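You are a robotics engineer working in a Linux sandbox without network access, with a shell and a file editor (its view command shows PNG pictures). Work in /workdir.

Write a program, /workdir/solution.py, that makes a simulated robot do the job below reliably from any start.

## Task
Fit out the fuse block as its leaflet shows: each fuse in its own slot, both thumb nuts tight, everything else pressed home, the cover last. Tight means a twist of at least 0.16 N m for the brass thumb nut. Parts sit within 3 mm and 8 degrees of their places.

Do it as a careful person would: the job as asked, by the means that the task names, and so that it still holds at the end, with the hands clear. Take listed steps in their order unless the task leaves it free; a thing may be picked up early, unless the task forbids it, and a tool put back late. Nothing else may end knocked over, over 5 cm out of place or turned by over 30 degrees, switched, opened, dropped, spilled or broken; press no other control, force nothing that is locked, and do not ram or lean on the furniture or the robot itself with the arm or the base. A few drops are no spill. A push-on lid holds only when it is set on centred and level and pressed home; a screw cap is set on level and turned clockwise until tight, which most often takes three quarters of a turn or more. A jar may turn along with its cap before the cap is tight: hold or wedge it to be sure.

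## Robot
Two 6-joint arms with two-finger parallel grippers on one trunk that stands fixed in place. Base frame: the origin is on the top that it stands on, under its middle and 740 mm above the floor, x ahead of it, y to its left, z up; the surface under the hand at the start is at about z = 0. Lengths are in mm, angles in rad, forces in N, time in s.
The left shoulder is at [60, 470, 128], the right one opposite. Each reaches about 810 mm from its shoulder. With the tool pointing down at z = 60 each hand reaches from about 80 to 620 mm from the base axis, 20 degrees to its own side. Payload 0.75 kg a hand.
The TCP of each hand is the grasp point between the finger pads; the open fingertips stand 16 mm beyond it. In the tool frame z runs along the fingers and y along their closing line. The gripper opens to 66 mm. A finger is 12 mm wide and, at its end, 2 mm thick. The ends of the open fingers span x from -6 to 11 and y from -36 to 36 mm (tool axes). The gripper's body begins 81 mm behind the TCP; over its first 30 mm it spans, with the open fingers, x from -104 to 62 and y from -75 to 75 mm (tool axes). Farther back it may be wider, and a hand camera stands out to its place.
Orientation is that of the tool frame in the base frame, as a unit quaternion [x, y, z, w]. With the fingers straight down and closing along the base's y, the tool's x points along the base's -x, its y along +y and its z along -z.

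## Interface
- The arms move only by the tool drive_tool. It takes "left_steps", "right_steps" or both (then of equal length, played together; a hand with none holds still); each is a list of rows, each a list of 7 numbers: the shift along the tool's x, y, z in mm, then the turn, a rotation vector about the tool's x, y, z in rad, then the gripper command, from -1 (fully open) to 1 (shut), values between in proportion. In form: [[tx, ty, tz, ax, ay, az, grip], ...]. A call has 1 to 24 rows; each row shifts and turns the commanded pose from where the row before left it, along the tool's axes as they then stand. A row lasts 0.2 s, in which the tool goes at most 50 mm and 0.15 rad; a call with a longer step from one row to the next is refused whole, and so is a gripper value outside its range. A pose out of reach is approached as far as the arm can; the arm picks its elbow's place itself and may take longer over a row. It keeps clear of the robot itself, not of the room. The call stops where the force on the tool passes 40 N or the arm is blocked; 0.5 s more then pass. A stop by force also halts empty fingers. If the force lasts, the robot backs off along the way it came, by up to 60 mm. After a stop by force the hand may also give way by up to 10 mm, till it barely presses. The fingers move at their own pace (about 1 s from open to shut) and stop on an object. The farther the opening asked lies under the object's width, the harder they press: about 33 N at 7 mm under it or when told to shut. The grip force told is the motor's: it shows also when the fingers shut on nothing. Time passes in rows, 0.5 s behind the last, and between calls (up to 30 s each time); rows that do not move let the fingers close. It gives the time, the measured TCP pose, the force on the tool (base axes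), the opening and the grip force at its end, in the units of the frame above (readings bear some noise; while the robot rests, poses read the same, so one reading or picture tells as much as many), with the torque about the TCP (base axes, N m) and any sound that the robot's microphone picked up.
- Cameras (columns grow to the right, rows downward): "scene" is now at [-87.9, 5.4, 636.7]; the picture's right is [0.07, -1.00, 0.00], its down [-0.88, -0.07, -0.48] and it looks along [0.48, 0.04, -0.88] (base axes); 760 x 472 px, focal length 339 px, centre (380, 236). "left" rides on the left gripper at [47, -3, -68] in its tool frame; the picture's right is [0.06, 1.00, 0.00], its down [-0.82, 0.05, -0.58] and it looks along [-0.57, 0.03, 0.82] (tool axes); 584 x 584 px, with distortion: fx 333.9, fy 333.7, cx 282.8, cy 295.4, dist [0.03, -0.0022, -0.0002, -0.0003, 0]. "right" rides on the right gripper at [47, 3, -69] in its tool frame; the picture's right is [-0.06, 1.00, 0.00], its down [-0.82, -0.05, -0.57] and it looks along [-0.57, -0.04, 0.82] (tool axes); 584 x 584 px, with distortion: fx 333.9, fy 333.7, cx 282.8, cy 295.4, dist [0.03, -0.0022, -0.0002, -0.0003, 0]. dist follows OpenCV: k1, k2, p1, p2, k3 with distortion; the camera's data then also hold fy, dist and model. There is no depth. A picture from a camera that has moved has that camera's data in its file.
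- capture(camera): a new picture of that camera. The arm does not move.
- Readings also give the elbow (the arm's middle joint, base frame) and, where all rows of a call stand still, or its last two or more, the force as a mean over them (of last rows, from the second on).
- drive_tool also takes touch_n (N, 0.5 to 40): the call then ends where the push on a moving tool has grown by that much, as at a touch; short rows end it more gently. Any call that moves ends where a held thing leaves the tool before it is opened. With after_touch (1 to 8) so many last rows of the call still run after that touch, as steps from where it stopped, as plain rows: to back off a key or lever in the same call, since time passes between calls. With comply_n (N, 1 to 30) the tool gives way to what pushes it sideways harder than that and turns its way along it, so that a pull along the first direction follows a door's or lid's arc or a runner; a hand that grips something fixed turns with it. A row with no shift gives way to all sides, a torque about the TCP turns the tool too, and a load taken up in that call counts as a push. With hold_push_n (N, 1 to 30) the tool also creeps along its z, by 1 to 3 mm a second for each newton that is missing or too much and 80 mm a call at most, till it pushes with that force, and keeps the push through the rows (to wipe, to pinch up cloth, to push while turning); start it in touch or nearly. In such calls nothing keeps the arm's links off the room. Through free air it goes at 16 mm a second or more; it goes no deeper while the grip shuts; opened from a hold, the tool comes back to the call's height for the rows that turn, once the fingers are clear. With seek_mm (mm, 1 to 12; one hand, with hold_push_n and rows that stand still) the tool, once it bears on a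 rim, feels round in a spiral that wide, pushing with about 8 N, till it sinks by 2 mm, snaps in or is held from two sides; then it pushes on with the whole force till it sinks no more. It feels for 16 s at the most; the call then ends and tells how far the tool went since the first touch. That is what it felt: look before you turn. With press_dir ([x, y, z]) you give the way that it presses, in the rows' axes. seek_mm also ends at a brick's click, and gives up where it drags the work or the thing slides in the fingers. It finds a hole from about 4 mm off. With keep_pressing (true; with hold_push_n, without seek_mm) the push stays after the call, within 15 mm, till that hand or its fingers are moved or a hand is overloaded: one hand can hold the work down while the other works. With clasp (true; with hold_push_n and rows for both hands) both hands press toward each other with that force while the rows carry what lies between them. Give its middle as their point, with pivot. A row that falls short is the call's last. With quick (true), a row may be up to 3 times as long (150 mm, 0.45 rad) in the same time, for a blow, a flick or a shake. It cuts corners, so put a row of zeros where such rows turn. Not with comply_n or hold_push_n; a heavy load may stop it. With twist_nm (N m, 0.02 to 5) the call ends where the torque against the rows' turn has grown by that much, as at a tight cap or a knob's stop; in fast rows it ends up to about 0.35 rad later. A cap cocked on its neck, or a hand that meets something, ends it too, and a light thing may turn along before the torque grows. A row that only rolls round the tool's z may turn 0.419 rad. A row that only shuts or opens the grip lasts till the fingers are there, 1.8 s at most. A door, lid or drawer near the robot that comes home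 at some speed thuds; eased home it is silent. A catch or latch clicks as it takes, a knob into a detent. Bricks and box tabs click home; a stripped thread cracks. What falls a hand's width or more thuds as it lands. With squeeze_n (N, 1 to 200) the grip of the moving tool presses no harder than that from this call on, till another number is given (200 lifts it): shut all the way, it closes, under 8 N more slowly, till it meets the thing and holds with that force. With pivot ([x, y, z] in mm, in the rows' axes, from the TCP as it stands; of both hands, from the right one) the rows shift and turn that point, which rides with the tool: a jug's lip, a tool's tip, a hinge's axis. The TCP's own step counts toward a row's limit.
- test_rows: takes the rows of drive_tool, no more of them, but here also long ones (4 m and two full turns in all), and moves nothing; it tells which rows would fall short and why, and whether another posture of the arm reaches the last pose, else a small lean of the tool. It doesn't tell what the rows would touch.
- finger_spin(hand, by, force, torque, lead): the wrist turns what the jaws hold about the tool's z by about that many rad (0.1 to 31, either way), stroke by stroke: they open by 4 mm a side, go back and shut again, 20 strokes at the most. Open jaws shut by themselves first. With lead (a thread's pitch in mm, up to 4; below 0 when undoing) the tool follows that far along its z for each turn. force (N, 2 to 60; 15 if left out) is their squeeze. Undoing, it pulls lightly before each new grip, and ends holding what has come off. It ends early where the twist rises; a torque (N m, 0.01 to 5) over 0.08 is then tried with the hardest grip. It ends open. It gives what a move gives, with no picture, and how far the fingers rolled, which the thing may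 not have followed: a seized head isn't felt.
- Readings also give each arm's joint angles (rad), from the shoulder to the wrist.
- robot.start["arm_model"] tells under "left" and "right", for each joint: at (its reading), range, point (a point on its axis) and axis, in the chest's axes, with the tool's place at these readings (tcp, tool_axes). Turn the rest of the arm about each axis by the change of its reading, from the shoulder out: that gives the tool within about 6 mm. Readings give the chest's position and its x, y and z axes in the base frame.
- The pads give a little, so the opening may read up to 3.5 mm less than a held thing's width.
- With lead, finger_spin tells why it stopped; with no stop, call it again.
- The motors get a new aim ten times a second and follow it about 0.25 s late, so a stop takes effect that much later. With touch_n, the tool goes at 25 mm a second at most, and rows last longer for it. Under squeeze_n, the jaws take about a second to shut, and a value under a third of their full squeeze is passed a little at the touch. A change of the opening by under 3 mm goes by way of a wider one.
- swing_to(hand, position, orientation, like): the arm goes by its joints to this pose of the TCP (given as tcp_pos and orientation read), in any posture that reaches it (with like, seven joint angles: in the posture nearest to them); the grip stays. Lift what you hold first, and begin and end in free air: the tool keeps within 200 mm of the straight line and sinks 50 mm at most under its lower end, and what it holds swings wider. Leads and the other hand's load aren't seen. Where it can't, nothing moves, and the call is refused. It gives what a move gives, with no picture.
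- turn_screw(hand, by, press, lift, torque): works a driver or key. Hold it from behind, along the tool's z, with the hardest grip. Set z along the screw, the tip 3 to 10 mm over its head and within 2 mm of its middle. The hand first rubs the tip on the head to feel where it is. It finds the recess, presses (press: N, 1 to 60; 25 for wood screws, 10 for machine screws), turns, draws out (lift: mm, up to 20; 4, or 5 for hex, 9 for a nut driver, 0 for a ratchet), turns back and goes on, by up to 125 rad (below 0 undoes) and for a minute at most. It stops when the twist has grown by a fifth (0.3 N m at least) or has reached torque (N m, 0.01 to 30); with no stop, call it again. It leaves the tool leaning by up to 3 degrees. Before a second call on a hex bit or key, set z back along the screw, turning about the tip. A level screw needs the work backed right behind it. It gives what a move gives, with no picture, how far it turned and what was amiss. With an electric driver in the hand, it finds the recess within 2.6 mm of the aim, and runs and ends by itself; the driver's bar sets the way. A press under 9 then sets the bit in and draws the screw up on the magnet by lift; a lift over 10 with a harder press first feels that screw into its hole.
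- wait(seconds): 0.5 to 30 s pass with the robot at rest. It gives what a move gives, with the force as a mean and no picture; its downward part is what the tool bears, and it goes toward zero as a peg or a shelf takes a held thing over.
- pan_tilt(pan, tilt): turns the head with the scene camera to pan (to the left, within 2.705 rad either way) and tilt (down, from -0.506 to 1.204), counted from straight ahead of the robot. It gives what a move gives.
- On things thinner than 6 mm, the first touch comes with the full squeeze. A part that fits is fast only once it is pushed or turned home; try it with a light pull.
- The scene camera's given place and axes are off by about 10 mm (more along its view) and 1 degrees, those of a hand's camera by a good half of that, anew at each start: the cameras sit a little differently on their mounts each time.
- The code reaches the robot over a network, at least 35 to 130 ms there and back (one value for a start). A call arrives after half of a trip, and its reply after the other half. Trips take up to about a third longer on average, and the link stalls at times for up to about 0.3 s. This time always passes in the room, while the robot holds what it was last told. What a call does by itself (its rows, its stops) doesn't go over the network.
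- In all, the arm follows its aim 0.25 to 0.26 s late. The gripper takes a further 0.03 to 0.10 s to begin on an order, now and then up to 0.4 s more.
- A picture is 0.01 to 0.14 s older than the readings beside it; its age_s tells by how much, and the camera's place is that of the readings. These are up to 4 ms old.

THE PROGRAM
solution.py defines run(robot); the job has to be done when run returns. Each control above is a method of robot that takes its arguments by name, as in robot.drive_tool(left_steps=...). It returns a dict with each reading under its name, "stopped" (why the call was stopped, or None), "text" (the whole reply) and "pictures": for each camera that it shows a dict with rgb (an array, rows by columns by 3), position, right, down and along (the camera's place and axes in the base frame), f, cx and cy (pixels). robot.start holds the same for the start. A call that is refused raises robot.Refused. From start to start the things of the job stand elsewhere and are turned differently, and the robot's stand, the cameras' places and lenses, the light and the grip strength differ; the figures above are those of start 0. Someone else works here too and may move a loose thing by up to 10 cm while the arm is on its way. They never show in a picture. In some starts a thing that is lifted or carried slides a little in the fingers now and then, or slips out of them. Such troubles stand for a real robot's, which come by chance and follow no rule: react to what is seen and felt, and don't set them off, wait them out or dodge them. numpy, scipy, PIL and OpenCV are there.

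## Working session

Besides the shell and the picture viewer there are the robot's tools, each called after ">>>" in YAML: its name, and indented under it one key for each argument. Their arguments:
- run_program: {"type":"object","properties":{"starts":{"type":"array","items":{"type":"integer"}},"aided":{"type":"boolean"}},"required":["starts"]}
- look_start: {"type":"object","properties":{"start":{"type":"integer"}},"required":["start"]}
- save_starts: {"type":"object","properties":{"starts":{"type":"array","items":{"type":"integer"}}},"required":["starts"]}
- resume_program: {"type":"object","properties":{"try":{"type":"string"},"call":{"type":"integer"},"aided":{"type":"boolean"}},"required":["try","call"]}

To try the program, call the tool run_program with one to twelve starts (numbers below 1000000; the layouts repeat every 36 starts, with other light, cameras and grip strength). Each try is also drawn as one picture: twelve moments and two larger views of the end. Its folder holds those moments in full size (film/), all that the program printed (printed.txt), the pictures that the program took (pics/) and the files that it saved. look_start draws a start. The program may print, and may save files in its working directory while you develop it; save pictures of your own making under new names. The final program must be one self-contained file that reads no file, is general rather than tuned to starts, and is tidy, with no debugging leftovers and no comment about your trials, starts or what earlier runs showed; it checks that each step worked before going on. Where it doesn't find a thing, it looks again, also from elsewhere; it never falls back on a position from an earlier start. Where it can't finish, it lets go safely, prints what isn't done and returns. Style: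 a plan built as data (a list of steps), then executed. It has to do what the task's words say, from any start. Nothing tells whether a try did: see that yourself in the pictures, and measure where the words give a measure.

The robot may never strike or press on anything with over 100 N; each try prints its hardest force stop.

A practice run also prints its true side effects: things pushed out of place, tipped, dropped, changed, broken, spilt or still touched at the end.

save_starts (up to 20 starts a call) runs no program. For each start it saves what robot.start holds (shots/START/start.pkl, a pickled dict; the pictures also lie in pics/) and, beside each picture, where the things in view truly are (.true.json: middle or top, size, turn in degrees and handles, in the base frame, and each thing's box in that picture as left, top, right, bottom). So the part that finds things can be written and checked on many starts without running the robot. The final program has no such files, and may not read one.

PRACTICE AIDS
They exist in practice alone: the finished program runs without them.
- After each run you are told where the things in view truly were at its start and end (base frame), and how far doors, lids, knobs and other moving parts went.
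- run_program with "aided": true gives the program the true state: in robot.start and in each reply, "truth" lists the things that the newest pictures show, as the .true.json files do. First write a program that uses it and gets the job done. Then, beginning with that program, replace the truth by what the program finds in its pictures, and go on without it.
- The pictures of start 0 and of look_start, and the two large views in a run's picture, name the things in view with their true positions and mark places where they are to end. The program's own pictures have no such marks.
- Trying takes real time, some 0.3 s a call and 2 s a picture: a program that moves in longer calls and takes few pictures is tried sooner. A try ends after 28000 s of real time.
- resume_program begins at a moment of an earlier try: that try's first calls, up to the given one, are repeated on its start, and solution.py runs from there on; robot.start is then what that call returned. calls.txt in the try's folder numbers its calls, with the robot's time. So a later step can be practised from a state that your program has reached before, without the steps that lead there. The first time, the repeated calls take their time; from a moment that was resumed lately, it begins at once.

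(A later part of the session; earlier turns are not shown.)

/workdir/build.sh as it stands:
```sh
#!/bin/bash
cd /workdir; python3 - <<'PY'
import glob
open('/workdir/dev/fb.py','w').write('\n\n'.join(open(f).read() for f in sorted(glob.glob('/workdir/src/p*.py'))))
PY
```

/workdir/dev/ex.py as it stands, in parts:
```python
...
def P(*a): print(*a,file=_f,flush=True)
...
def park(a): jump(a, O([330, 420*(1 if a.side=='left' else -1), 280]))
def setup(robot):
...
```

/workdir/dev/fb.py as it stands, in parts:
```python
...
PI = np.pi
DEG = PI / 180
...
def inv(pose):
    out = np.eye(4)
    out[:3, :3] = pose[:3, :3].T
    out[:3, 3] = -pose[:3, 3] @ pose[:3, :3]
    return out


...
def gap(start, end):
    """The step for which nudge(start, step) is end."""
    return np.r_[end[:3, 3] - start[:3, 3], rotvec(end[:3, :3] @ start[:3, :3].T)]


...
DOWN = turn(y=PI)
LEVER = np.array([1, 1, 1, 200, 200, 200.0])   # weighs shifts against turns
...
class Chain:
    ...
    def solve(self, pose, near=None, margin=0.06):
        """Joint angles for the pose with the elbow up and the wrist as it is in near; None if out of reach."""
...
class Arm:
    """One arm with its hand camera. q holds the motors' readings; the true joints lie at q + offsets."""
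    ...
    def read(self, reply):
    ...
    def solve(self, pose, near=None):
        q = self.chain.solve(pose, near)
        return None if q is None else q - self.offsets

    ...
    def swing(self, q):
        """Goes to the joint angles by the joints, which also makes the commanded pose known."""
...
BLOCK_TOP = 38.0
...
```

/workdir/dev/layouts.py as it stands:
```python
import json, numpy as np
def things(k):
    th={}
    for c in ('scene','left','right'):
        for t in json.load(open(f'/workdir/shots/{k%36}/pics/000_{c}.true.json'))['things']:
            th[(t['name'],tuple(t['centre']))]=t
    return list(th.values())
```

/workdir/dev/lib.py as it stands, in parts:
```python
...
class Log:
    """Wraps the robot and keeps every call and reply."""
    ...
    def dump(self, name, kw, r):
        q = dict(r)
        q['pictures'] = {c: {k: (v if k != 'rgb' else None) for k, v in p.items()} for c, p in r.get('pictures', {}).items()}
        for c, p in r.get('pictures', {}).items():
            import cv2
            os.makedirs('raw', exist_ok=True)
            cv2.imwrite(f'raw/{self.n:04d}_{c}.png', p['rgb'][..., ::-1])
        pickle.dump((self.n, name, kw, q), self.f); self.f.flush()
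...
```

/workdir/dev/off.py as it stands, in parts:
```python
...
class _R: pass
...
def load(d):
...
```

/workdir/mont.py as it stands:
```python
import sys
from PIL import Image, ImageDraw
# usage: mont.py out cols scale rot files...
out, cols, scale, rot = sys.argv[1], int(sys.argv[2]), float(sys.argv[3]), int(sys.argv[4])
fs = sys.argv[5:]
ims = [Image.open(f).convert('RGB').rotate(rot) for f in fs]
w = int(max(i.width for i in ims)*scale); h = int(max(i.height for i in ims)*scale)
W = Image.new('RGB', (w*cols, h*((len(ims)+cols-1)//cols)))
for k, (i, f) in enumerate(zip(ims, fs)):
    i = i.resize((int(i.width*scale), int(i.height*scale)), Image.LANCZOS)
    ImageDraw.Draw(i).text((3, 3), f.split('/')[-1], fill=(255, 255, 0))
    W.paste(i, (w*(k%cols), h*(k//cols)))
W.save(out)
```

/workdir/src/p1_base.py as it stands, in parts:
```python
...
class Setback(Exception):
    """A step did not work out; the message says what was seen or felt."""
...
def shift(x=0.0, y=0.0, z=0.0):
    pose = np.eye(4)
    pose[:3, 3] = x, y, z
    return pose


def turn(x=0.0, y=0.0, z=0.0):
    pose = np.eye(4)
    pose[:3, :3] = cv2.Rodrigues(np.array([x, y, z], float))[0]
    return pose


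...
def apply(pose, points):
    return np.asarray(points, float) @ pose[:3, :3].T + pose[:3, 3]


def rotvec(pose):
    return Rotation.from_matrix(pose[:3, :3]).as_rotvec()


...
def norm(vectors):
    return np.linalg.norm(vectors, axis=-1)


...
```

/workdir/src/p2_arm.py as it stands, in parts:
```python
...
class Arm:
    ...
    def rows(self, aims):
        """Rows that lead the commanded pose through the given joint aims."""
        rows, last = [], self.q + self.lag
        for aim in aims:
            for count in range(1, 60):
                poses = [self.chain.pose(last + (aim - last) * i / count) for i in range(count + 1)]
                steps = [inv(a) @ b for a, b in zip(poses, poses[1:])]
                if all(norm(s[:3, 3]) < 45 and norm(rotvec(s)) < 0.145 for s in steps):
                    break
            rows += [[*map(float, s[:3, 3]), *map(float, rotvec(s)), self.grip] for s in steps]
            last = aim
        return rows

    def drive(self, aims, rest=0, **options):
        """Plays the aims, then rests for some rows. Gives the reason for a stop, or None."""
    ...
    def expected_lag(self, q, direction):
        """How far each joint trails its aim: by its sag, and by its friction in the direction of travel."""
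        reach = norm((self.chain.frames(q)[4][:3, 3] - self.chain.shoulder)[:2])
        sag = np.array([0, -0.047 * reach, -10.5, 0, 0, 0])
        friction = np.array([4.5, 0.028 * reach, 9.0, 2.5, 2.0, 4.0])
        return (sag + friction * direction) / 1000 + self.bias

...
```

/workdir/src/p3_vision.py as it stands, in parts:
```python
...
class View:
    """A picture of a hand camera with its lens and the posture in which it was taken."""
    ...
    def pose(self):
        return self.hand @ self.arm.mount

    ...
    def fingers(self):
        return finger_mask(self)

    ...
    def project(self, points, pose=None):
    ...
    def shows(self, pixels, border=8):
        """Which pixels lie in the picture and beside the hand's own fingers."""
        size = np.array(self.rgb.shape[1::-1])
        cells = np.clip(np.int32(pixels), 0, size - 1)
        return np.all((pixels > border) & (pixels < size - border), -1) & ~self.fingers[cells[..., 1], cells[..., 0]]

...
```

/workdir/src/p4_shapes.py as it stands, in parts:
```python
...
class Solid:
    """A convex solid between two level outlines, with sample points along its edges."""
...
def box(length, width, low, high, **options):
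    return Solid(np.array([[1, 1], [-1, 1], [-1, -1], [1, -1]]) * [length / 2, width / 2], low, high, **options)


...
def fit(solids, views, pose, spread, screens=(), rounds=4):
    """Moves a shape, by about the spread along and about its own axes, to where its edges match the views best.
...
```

View /workdir/view/a.png

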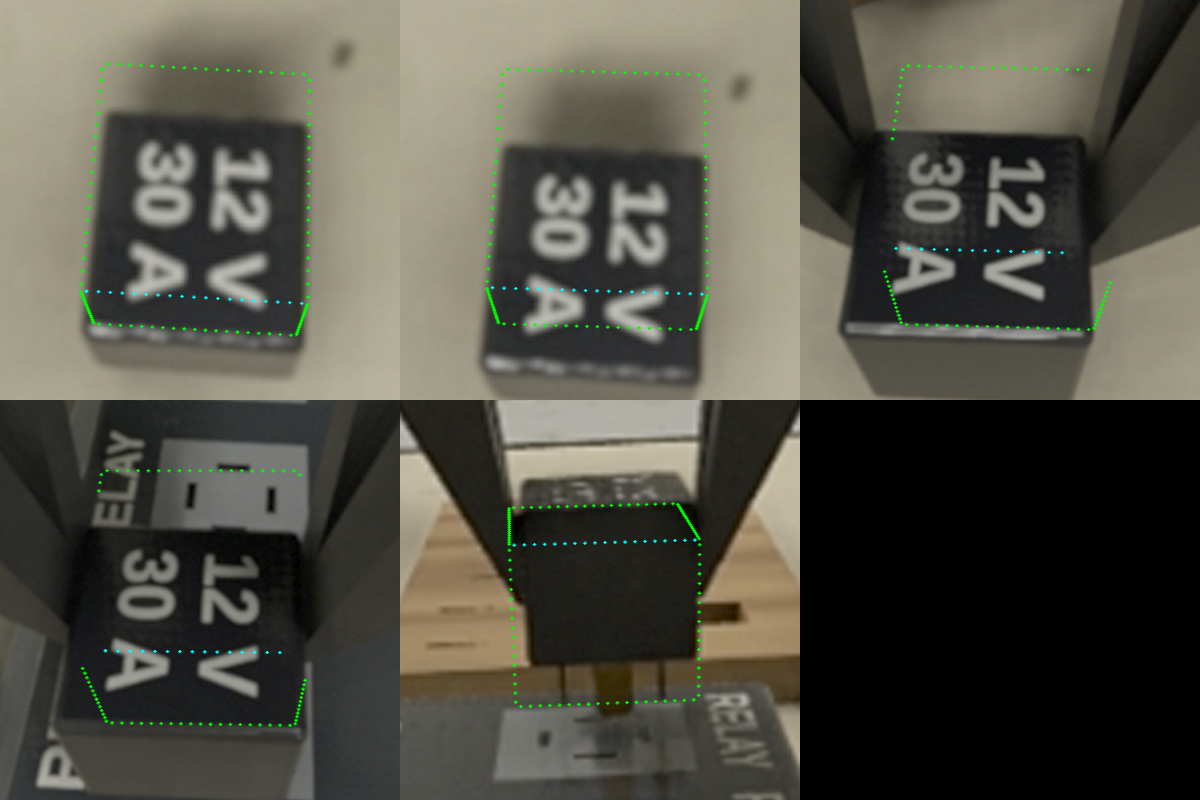

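```bash
cd /workdir/dev; python3 -c "
from layouts import *
import collections
print(collections.Counter(t['name'] for k in range(36) for t in things(k)))
import glob
print(open('/workdir/shots/1/pics/000_scene.true.json').read()[-700:])
"; grep -il leaflet /workdir/shots/*/pics/*.true.json | head -3; grep -il leaflet /workdir/start0/pics/* /workdir/pics/* 2>/dev/null | head; python3 - <<'E'
import pickle
s=pickle.load(open('/workdir/shots/1/start.pkl','rb'))
print(s.keys())
for c,p in s['pictures'].items(): print(c,{k:v for k,v in p.items() if k!='rgb'})
E
```

```text
Counter({'black relay': 71, 'red stud boot': 69, 'brass thumb nut': 67, 'clear cover': 36, 'main fuse strip': 35, 'white fuse': 35, 'green fuse': 35, 'fuse rest': 35, 'orange fuse': 34, 'silver flasher can': 34, 'red fuse': 33, 'blue fuse': 32, 'yellow fuse': 32, 'leaflet': 16})
"foot_top_z": [0.0, 15.0], "box": [462, 401, 473, 414]}, {"name": "brass thumb nut", "centre": [468.0, -447.0, 7.0], "size": [24.0, 24.0, 13.0], "yaw": -72.0, "tilt": 0, "foot_top_z": [0.0, 13.0], "box": [654, 323, 671, 337]}, {"name": "red stud boot", "centre": [499.0, -304.0, 7.0], "size": [15.0, 15.0, 15.0], "yaw": 37.0, "tilt": 0, "foot_top_z": [0.0, 15.0]}, {"name": "clear cover", "centre": [397.0, -304.0, 48.0], "size": [197.0, 117.0, 95.0], "yaw": -100.0, "tilt": 0, "foot_top_z": [0.0, 95.0], "box": [496, 237, 642, 350]}, {"name": "fuse rest", "centre": [320.0, 255.0, 7.0], "size": [224.0, 124.0, 14.0], "yaw": -90.0, "tilt": 0, "foot_top_z": [0.0, 14.0], "box": [251, 143, 368, 222]}]}
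/workdir/shots/12/pics/000_left.true.json
/workdir/shots/12/pics/000_right.true.json
/workdir/shots/12/pics/000_scene.true.json
dict_keys(['stopped', 'text', 'clock', 'left_tcp_pos', 'left_orientation', 'left_contact_force', 'left_torque', 'left_opening', 'left_finger_force', 'left_joint angles', 'left_elbow', 'right_tcp_pos', 'right_orientation', 'right_contact_force', 'right_torque', 'right_opening', 'right_finger_force', 'right_joint angles', 'right_elbow', 'chest position', 'chest axes', 'pictures', 'arm_model'])
scene {'position': array([-321.7, -601.4,  834.7]), 'right': array([ 0.7208, -0.6932,  0.    ]), 'down': array([-0.4757, -0.4947, -0.7273]), 'along': array([ 0.5041,  0.5242, -0.6863]), 'f': 648.4, 'cx': 380.0, 'cy': 236.0, 'age_s': 0.104}
right {'position': array([ 346.3, -264.8,  306.7]), 'right': array([ 0.0586,  0.9983, -0.0095]), 'down': array([ 0.827 , -0.0432,  0.5605]), 'along': array([ 0.5592, -0.0406, -0.8281]), 'f': 333.9, 'cx': 282.8, 'cy': 295.4, 'fy': 333.7, 'dist': array([ 0.03  , -0.0022, -0.0002, -0.0003,  0.    ]), 'model': 'radial', 'age_s': 0.054}
left {'position': array([289. , 104. , 305.8]), 'right': array([-0.0541,  0.9984,  0.018 ]), 'down': array([0.8247, 0.0345, 0.5645]), 'along': array([ 0.563 ,  0.0454, -0.8252]), 'f': 333.9, 'cx': 282.8, 'cy': 295.4, 'fy': 333.7, 'dist': array([ 0.03  , -0.0022, -0.0002, -0.0003,  0.    ]), 'model': 'radial', 'age_s': 0.043}
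```

```bash
cd /workdir/dev; python3 -c "
from layouts import *
for k in range(36):
    th=things(k)
    for t in th:
        if t['name']=='leaflet':
            c=np.array(t['centre']); n=[(round(np.hypot(*(np.array(u['centre'])-c)[:2])),u['name'],u['centre'][:2]) for u in th if u is not t]
            print(k,t['centre'],t['size'],t['yaw'],t['tilt'],t['foot_top_z'],sorted(n)[:2])
" | tr -d "'" | sed 's/\.0//g'; cd ..; python3 mont.py view/a.png 2 1 0 shots/{5,12,8,27}/pics/000_scene.png
```

```text
3 [524, 121, 133] [420, 193, 265] -90 0 [0, 265] [(169, black relay, [357, 145]), (228, orange fuse, [336, 250])]
4 [605, 221, 133] [420, 193, 265] -89 0 [0, 265] [(173, white fuse, [435, 188]), (192, blue fuse, [476, 79])]
5 [600, 53, 133] [420, 193, 265] -86 0 [0, 265] [(170, black relay, [437, 6]), (216, black relay, [390, 104])]
9 [622, 118, 133] [420, 193, 265] -93 0 [0, 265] [(162, yellow fuse, [485, 204]), (192, black relay, [435, 76])]
12 [612, 178, 133] [420, 193, 265] -89 0 [0, 265] [(149, red fuse, [484, 254]), (175, green fuse, [441, 142])]
13 [622, 82, 133] [420, 193, 265] -87 0 [0, 265] [(167, blue fuse, [472, 156]), (174, brass thumb nut, [471, -5])]
19 [612, 53, 133] [420, 193, 265] -94 0 [0, 265] [(152, orange fuse, [460, 52]), (186, silver flasher can, [439, -15])]
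21 [568, 162, 133] [420, 193, 265] -91 0 [0, 265] [(169, black relay, [430, 260]), (171, blue fuse, [397, 166])]
22 [618, 142, 133] [420, 193, 265] -89 0 [0, 265] [(163, main fuse strip, [459, 104]), (168, green fuse, [452, 166])]
23 [624, 171, 133] [420, 193, 265] -90 0 [0, 265] [(157, blue fuse, [483, 241]), (206, red fuse, [420, 200])]
24 [558, 27, 133] [420, 193, 265] -88 0 [0, 265] [(171, yellow fuse, [388, 10]), (172, green fuse, [412, 118])]
26 [620, 47, 133] [420, 193, 265] -88 0 [0, 265] [(138, white fuse, [483, 34]), (186, yellow fuse, [436, 22])]
27 [634, 85, 133] [420, 193, 265] -90 0 [0, 265] [(162, silver flasher can, [484, 146]), (205, white fuse, [429, 92])]
28 [625, 128, 133] [420, 193, 265] -89 0 [0, 265] [(213, black relay, [413, 143]), (225, red stud boot, [444, -6])]
30 [630, 35, 133] [420, 193, 265] -89 0 [0, 265] [(155, blue fuse, [479, 72]), (204, black relay, [427, 20])]
32 [607, 31, 133] [420, 193, 265] -85 0 [0, 265] [(201, white fuse, [406, 33]), (216, black relay, [423, -83])]
```

View /workdir/view/a.png

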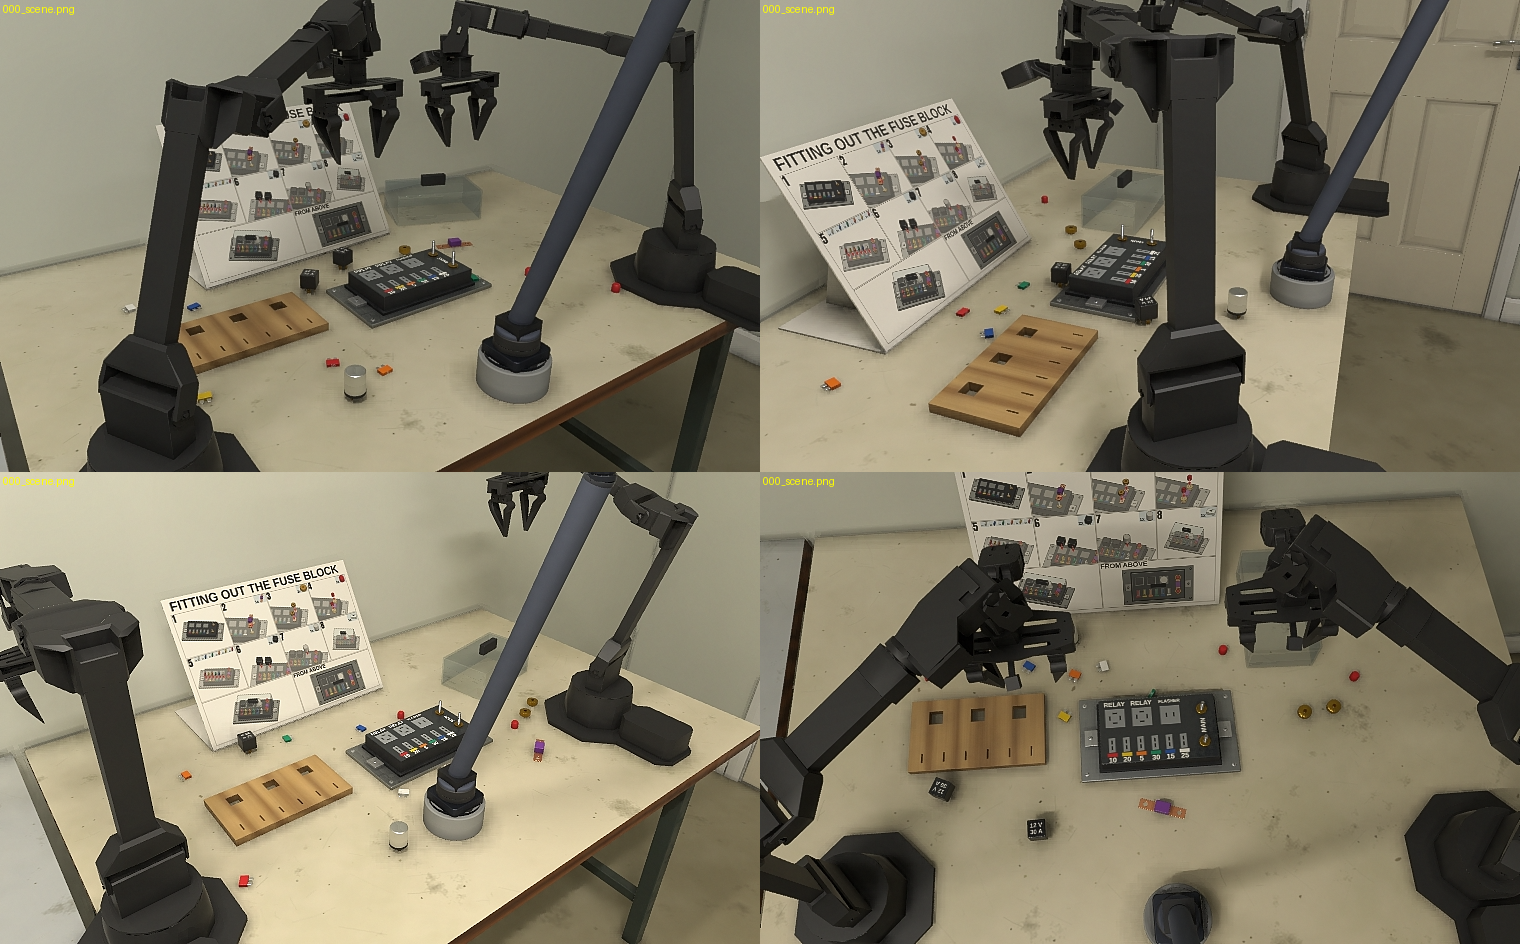

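```bash
cd /workdir/dev; cat > a10.py <<'E'
from off import *
import off
s=pickle.load(open('/workdir/shots/0/start.pkl','rb'))
r=off._R(); r.start=s
L=Arm(r,'left'); R=Arm(r,'right')
def O(p, yaw=0, pitch=0, roll=0): return shift(*p) @ turn(z=yaw*DEG) @ turn(y=pitch*DEG) @ turn(x=roll*DEG) @ DOWN
xs,ys=np.meshgrid(np.arange(-20,660,20.),np.arange(-600,601,20.),indexing='ij')
G=np.c_[xs.ravel(),ys.ravel(),0*xs.ravel()+5]
ok=(np.hypot(G[:,0]-60,abs(G[:,1])-470)>110)&(np.hypot(G[:,0],G[:,1])>70)&(np.hypot(G[:,0]-60,abs(G[:,1])-470)<660)&(G[:,0]>-abs(G[:,1])*-0-1)
G=G[ok]
mirror=np.array([np.argmin(norm(G-g*[1,-1,1])) for g in G])
v=View(s['pictures']['left'],L,L.q)
print(v.fingers.mean())
C=[]
for x,y,z,yaw,pitch in product((130,200,270,340,410),(60,140,220,300,380,460),(230,280),(-90,-45,0,45),(0,15,30)):
    q=L.solve(O([x,y,z],yaw,pitch))
    if q is None or q[2]>2.3 or abs(q[5])>2.6 or q[4]>2.1: continue
    v.q=q; d=G-v.pose[:3,3]; dist=norm(d); cos=-d[:,2]/dist
    w=v.shows(v.project(G),25)*(d@v.pose[:3,2]>0)*np.clip((cos-0.6)/0.2,0,1)
    C.append(((x,y,z,yaw,pitch),w+w[mirror]))
W=np.array([c[1] for c in C]); print(len(C))
f=lambda t: np.mean(np.minimum(t,1)*2+np.minimum(t,2),-1)
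for n in (3,4,5):
    sel=list(np.random.default_rng(0).integers(len(C),size=n))
    for it in range(6):
        for k in range(n):
            rest=W[[j for i,j in enumerate(sel) if i!=k]].sum(0); sel[k]=int(np.argmax(f(rest+W)))
    t=W[sel].sum(0); print(n,[C[j][0] for j in sel],(t<0.5).mean(),(t<1.5).mean(),G[t<.5][:,:2].tolist()[:12])
E
python3 a10.py
```

```text
0.24375175924188403
568
3 [(410, 380, 280, -90, 30), (200, 60, 280, 0, 30), (270, 380, 280, 0, 15)] 0.056338028169014086 0.36901408450704226 [[0.0, -600.0], [0.0, -580.0], [0.0, -360.0], [0.0, -340.0], [0.0, 340.0], [0.0, 360.0], [0.0, 580.0], [0.0, 600.0], [20.0, -600.0], [20.0, -580.0], [20.0, -360.0], [20.0, 360.0]]
4 [(410, 380, 280, -90, 30), (130, 460, 280, -90, 15), (410, 380, 280, -45, 15), (200, 60, 280, 0, 30)] 0.013521126760563381 0.1847887323943662 [[0.0, -600.0], [0.0, -360.0], [0.0, -340.0], [0.0, 340.0], [0.0, 360.0], [0.0, 600.0], [20.0, -600.0], [20.0, 600.0], [40.0, -600.0], [40.0, 600.0], [60.0, -600.0], [60.0, 600.0]]
5 [(410, 380, 280, -90, 30), (410, 380, 280, 45, 30), (130, 460, 230, -90, 30), (410, 140, 280, 45, 30), (200, 60, 280, 0, 30)] 0.004507042253521127 0.0895774647887324 [[0.0, -360.0], [0.0, 360.0], [540.0, -20.0], [540.0, 20.0], [560.0, -40.0], [560.0, 40.0], [640.0, -380.0], [640.0, 380.0]]
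```

```bash
cd /workdir; cat > solution.py <<'E'
import sys; sys.path.insert(0, '/workdir/dev')
from ex import *
def run(robot):
    rb = lib.Log(robot)
    L, R = Arm(rb, 'left'), Arm(rb, 'right')
    R.swing(R.solve(O([330,-420,280])))
    def test(a,T):
        q=a.solve(T)
        if q is None: return '  -  '
        A=a.chain.pose(a.q+a.lag); s=inv(A)@T
        r=robot.test_rows(left_steps=[[*map(float,s[:3,3]),*map(float,rotvec(s)),-1]])
        k=r.get('left hand would fall short')
        if k and not seen: seen.append(1); P(r['text'])
        return f'{q[2]:.2f}'+('x' if k else ' ')
    seen=[]
    for az in (-90,-30):
      u=np.array([np.cos(az*DEG),np.sin(az*DEG),0])
      for dy in (0,90,150):
        L.swing(L.solve(O(np.array([60,470,130])+250*u,az+dy)))
        for tilt in (0,10,20,30,40):
            out=[]
            for reach in (115,130,150,170,190):
                T=shift(*(np.array([60,470,18])+reach*u))@turn(z=az*DEG)@turn(y=tilt*DEG)@turn(z=dy*DEG)@DOWN
                out.append(test(L,T))
            P(az,dy,tilt,out)
    seen=[]
    for yaw in (0,-90,-180):
        L.swing(L.solve(O([170,60,150],yaw)))
        P('mast',yaw,[test(L,O([r*.9,r*.436,18],yaw)) for r in (70,85,100,115,130,150)])
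E
```

```text
(no output)
```

>>> run_program:
  starts: [4]

```text
start 4: the program ran to its end; ended at 32 s after 172 calls; force stops 0; side effects: none; picture: runs/012_start4/film.png
truly, at the start (base frame, mm): main fuse strip middle [265.0, -339.0, 7.0], turned 59.0 degrees; orange fuse middle [426.0, 328.0, 3.0], turned -101.0 degrees; red fuse middle [423.0, 112.0, 3.0], turned 46.0 degrees; blue fuse middle [476.0, 79.0, 3.0], turned 83.0 degrees; white fuse middle [435.0, 188.0, 3.0], turned 48.0 degrees; green fuse middle [159.0, 75.0, 3.0], turned -128.0 degrees; black relay middle [430.0, -31.0, 18.0], turned 165.0 degrees; black relay middle [168.0, 226.0, 18.0], turned 21.0 degrees; silver flasher can middle [461.0, 33.0, 22.0], turned 71.0 degrees; brass thumb nut middle [300.0, -248.0, 7.0], turned 160.0 degrees; red stud boot middle [103.0, -145.0, 7.0], turned -67.0 degrees; brass thumb nut middle [154.0, -84.0, 7.0], turned -45.0 degrees; red stud boot middle [233.0, -106.0, 7.0], turned -63.0 degrees; clear cover middle [509.0, -217.0, 48.0], turned -116.0 degrees; leaflet middle [605.0, 221.0, 133.0], turned -89.0 degrees; fuse rest middle [320.0, 355.0, 7.0], turned -90.0 degrees
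truly, at the end (base frame, mm): main fuse strip middle [265.0, -339.0, 7.0], turned 59.0 degrees; orange fuse middle [426.0, 328.0, 3.0], turned -101.0 degrees; red fuse middle [423.0, 112.0, 3.0], turned 46.0 degrees; blue fuse middle [476.0, 79.0, 3.0], turned 83.0 degrees; white fuse middle [435.0, 188.0, 3.0], turned 48.0 degrees; green fuse middle [159.0, 75.0, 3.0], turned -128.0 degrees; black relay middle [430.0, -31.0, 18.0], turned 165.0 degrees; silver flasher can middle [461.0, 33.0, 22.0], turned 71.0 degrees; brass thumb nut middle [300.0, -248.0, 7.0], turned 160.0 degrees; red stud boot middle [103.0, -145.0, 7.0], turned -67.0 degrees; clear cover middle [509.0, -217.0, 48.0], turned -116.0 degrees; fuse rest middle [320.0, 355.0, 7.0], turned -90.0 degrees
```

```bash
cd /workdir; d=$(ls -d runs/* | tail -1); cat $d/out.txt | tr -d "',"
```

```text
left hand would fall short: row 1 (row 1: the arm would meet the robots body; short by 8.0 mm and 0.0 rad; no clear posture reaches the last pose from here; it does with the tool turned by [0.192 0.192 0.0] rad about the base axes)
-90 0 0 [  -   2.81x 2.75  2.69  2.63 ]
-90 0 10 [2.76x 2.71  2.65  2.59  2.52 ]
-90 0 20 [2.67x 2.62  2.55  2.48  2.41 ]
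-90 0 30 [2.58  2.53  2.46  2.39  2.31 ]
-90 0 40 [2.50  2.44  2.37  2.30  2.22 ]
-90 90 0 [  -   2.81x 2.75x 2.69  2.63 ]
-90 90 10 [2.76x 2.71x 2.65x 2.59  2.52 ]
-90 90 20 [2.67x 2.62x 2.55x 2.48  2.41 ]
-90 90 30 [2.58x 2.53x 2.46  2.39  2.31 ]
-90 90 40 [2.50x 2.44x 2.37  2.30  2.22 ]
-90 150 0 [  -   2.81x 2.75x 2.69  2.63 ]
-90 150 10 [2.76x 2.71x 2.65x 2.59  2.52 ]
-90 150 20 [2.67x 2.62x 2.55  2.48  2.41 ]
-90 150 30 [2.58x 2.53x 2.46  2.39  2.31 ]
-90 150 40 [2.50x 2.44x 2.37  2.30  2.22 ]
-30 0 0 [  -   2.81x 2.75  2.69  2.63 ]
-30 0 10 [2.76x 2.71  2.65  2.59  2.52 ]
-30 0 20 [2.67x 2.62  2.55  2.48  2.41 ]
-30 0 30 [2.58x 2.53  2.46  2.39  2.31 ]
-30 0 40 [2.50x 2.44  2.37  2.30  2.22 ]
-30 90 0 [  -   2.81x 2.75x 2.69x 2.63 ]
-30 90 10 [2.76x 2.71x 2.65x 2.59  2.52 ]
-30 90 20 [2.67x 2.62x 2.55x 2.48  2.41 ]
-30 90 30 [2.58x 2.53x 2.46x 2.39  2.31 ]
-30 90 40 [2.50x 2.44x 2.37x 2.30  2.22 ]
-30 150 0 [  -   2.81x 2.75x 2.69  2.63 ]
-30 150 10 [2.76x 2.71x 2.65x 2.59  2.52 ]
-30 150 20 [2.67x 2.62x 2.55  2.48  2.41 ]
-30 150 30 [2.58x 2.53x 2.46  2.39  2.31 ]
-30 150 40 [2.50x 2.44x 2.37  2.30  2.22 ]
left hand would fall short: row 1 (row 1: the arm would meet the robots body; short by 16.0 mm and 0.0 rad; no clear posture reaches the last pose from here; it does with the tool turned by [0.0 0.524 0.0] rad about the base axes)
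mast 0 [1.67x 1.70  1.73  1.75  1.77  1.80 ]
mast -90 [1.67x 1.70x 1.73x 1.75  1.77  1.80 ]
mast -180 [1.67x 1.70x 1.73  1.75  1.77  1.80 ]
```

```bash
cd /workdir
cat > src/p5_room.py <<'E'
# ---------------------------------------------------------------- keeping clear

def lattice(low, high, pitch):
    """Points on the surface of a box."""
    axes = [np.linspace(a, b, int(np.ceil((b - a) / pitch)) + 1) for a, b in zip(low, high)]
    points = np.array(list(product(*axes)))
    return points[np.any((points == low) | (points == high), 1)]


def finger_points():
    """Points on the finger that lies toward the tool's +y, when the jaws are shut."""
    depths = np.r_[0:20:4, 20:101:10]
    return np.array([[x, y, 17 - depth] for depth in depths
                     for x in np.linspace(max(-2 - 0.24 * depth, -22), min(8.3 + 0.28 * depth, 26), 3)
                     for y in (0, min(2 + 0.28 * depth + 0.002 * depth ** 2, 28))])


FINGER = finger_points()
PALM = np.vstack([lattice([-25, -75, -115], [25, 75, -81], 17), lattice([34, -15, -95], [62, 15, -58], 15),
                  lattice([-104, -26, -160], [-25, 26, -111], 18), lattice([-40, -45, -215], [40, 45, -115], 25)])
STUD_XS, STUD_Y, STUD_TOP, WASHER_TOP = (28.1, -28.1), -73.0, 28.5, 2.3
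PLATE_TOP = 8.0


def hand_points(opening):
    finger = FINGER + [0, opening / 2, 0]
    return np.vstack([finger, finger * [1, -1, 1], PALM])


def fixtures(block):
    """The robot's own base parts and the block, as solids in the base frame."""
    def post(x, y, radius, height):
        return Solid(radius * np.array([[np.cos(a), np.sin(a)] for a in np.arange(8) * PI / 4 + PI / 8]) / 0.92,
                     0, height, at=shift(x, y))

    solids = [post(0, 0, 48, 50), post(0, 0, 32, 130), post(-15, 0, 30, 400)]
    for y in (-470, 470):
        solids += [post(60, y, 100, 20), post(60, y, 78, 150)]
    if block is not None:
        solids += [box(108, 190, -30, 0, at=block), box(118, 198, -30, -26, at=block),
                   box(142, 258, -BLOCK_TOP, PLATE_TOP - BLOCK_TOP, at=block), box(28, 240, -30, -23, at=block)]
        solids += [box(6, 6, 0, STUD_TOP, at=block @ shift(x, STUD_Y)) for x in STUD_XS]
    return solids


def clearance(points, solids):
    """About how far the points stay from the solids; below zero where they enter one."""
    return min([np.min(np.max(points @ solid.normals.T - solid.levels, 1)) for solid in solids], default=np.inf)


def upright(point, yaw=0.0, lean=0.0, toward=None):
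    """A tool pose with the camera looking along the yaw, and the wrist leant toward a bearing (or along the yaw)."""
    toward = yaw if toward is None else toward
    return shift(*point) @ turn(z=toward) @ turn(y=lean) @ turn(z=yaw - toward) @ DOWN


def raised(arm, q, height):
    """The posture lifted to at least that height, and drawn in where it would be out of reach."""
    pose = arm.pose(q)
    inward = (arm.chain.shoulder - pose[:3, 3]) * [1, 1, 0]
    for pull in range(0, 200, 15):
        lifted = arm.solve(shift(*inward / norm(inward) * pull) @ shift(z=max(0, height - pose[2, 3])) @ pose, q)
        if lifted is not None:
            return lifted
    return q


def route(arm, goal, points, solids):
    """Postures that lead the hand's points to the goal clear of the solids and the table."""
    def room(q):
        placed = apply(arm.pose(q), points)
        return min(clearance(placed, solids), placed[:, 2].min())

    def path_room(path):
        worst = np.inf
        for start, end in zip([arm.q, *path], path):
            for share in np.linspace(0, 1, int(np.abs(end - start).max() / 0.04) + 2)[1:]:
                q = start + share * (end - start)
                off_ends = min(norm(arm.pose(q)[:3, 3] - place) * 0.3 + near for place, near in ends)
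                worst = min(worst, room(q) - min(30, off_ends - 2))
        return worst

    ends = [(arm.pose(q)[:3, 3], room(q)) for q in (arm.q, goal)]
    best = (-np.inf, None)
    for height in (0, 110, 160, 210, 270):
        path = [raised(arm, arm.q, height), raised(arm, goal, height), goal] if height else [goal]
        spare = path_room(path)
        if spare >= 0:
            return path
        best = max(best, (spare, path), key=lambda option: option[0])
    return best[1]
E
python3 - <<'E'
s=open('/workdir/src/p2_arm.py').read()
s=s.replace('''        for aim in aims:
            for count''','''        for aim in aims:
            if len(rows) and np.abs(aim - last).max() < 1e-6:
                continue
            for count''')
s+='''
    def follow(self, path, rest=1):
        """Travels through the postures."""
        stop = self.drive([q + self.expected_lag(q, 0) for q in path], rest)
        if stop:
            raise Setback(f"the {self.side} arm was stopped on its way: {stop}")
        if norm(gap(self.pose(), self.pose(path[-1])) * LEVER) > 20:
            self.swing(path[-1])
'''
open('/workdir/src/p2_arm.py','w').write(s)
E
./build.sh
cat >> dev/ex.py <<'E'
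SURVEY=(((130,440,250),-90,25),((410,380,280),-90,30),((380,380,280),20,25),((400,140,280),45,30),((200,60,280),0,30))
def go(a,q,solids,rest=1): a.follow(route(a,q,hand_points(a.opening),solids),rest)
def viewpoints(arm, point, solids):
    d=(point-arm.chain.shoulder)[:2]; out=np.arctan2(d[1],d[0]); u=np.r_[d/norm(d),0]
    opts=[]; pts=hand_points(66)
    for spin,lean,back,z in product((0,-50,50,-100,100),(0,20,-15),(0,45,90),(90,135)):
        T=upright(point*[1,1,0]-back*u+[0,0,z],out+spin*DEG,lean*DEG,out)
        q=arm.solve(T)
        if q is None or q[2]>2.6: continue
        ray=point-(T@arm.mount)[:3,3]; loc=apply(inv(T@arm.mount),point); x,y=loc[:2]/loc[2]
        if abs(x)>0.25+max(0,-y-0.25) or abs(y)>0.6: continue
        cost=norm(ray)+150*(1+ray[2]/norm(ray))+0.1*abs(spin)+0.3*abs(lean)
        opts.append((cost,spin,q,T))
    opts.sort(key=lambda o:o[0])
    for c,s,q,T in opts:
        if clearance(apply(T,pts),solids)>20: yield s,q
E
cat > solution.py <<'E'
import sys; sys.path.insert(0, '/workdir/dev')
from ex import *
def run(robot):
    rb, L, R, cal = setup(robot)
    solids=fixtures(cal.block); seen={}; index=[]
    def note(r):
        for t in r.get('truth',[]): seen[(t['name'],tuple(t['centre']))]=t
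    note(robot.start)
    cap=rb.capture
    for a,s in ((L,1),(R,-1)):
        for p,yaw,lean in SURVEY:
            go(a,a.solve(upright(np.array(p)*[1,s,1],yaw*s*DEG,lean*DEG)),solids,2)
            r=rb.capture(camera=a.side); note(r); index.append((rb.n,'survey',None))
        park(a)
    for t in seen.values():
        if t['name'] in('clear cover','black relay','silver flasher can'): solids.append(box(*t['size'][:2],0,t['size'][2],at=shift(*t['centre'][:2])@turn(z=t['yaw']*DEG)))
    for a,s in ((L,1),(R,-1)):
        ts=[t for t in seen.values() if t['name'] not in('leaflet','fuse rest') and (t['centre'][1]>0)==(s>0)]
        for t in sorted(ts,key=lambda t:np.arctan2(t['centre'][1]-470*s,t['centre'][0]-60)):
            used=[]
            for spin,q in viewpoints(a,np.array(t['centre']),solids):
                if any(abs(spin-u)<60 for u in used): continue
                used.append(spin); go(a,q,solids,2); rb.capture(camera=a.side); index.append((rb.n,'close',t))
                if len(used)==2: break
            if len(used)<2: P('few views',t,used)
        go(a,a.solve(O([330,420*s,280])),solids)
    pickle.dump((index,list(seen.values())),open('index.pkl','wb'))
E
```

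```text
(no output)
```

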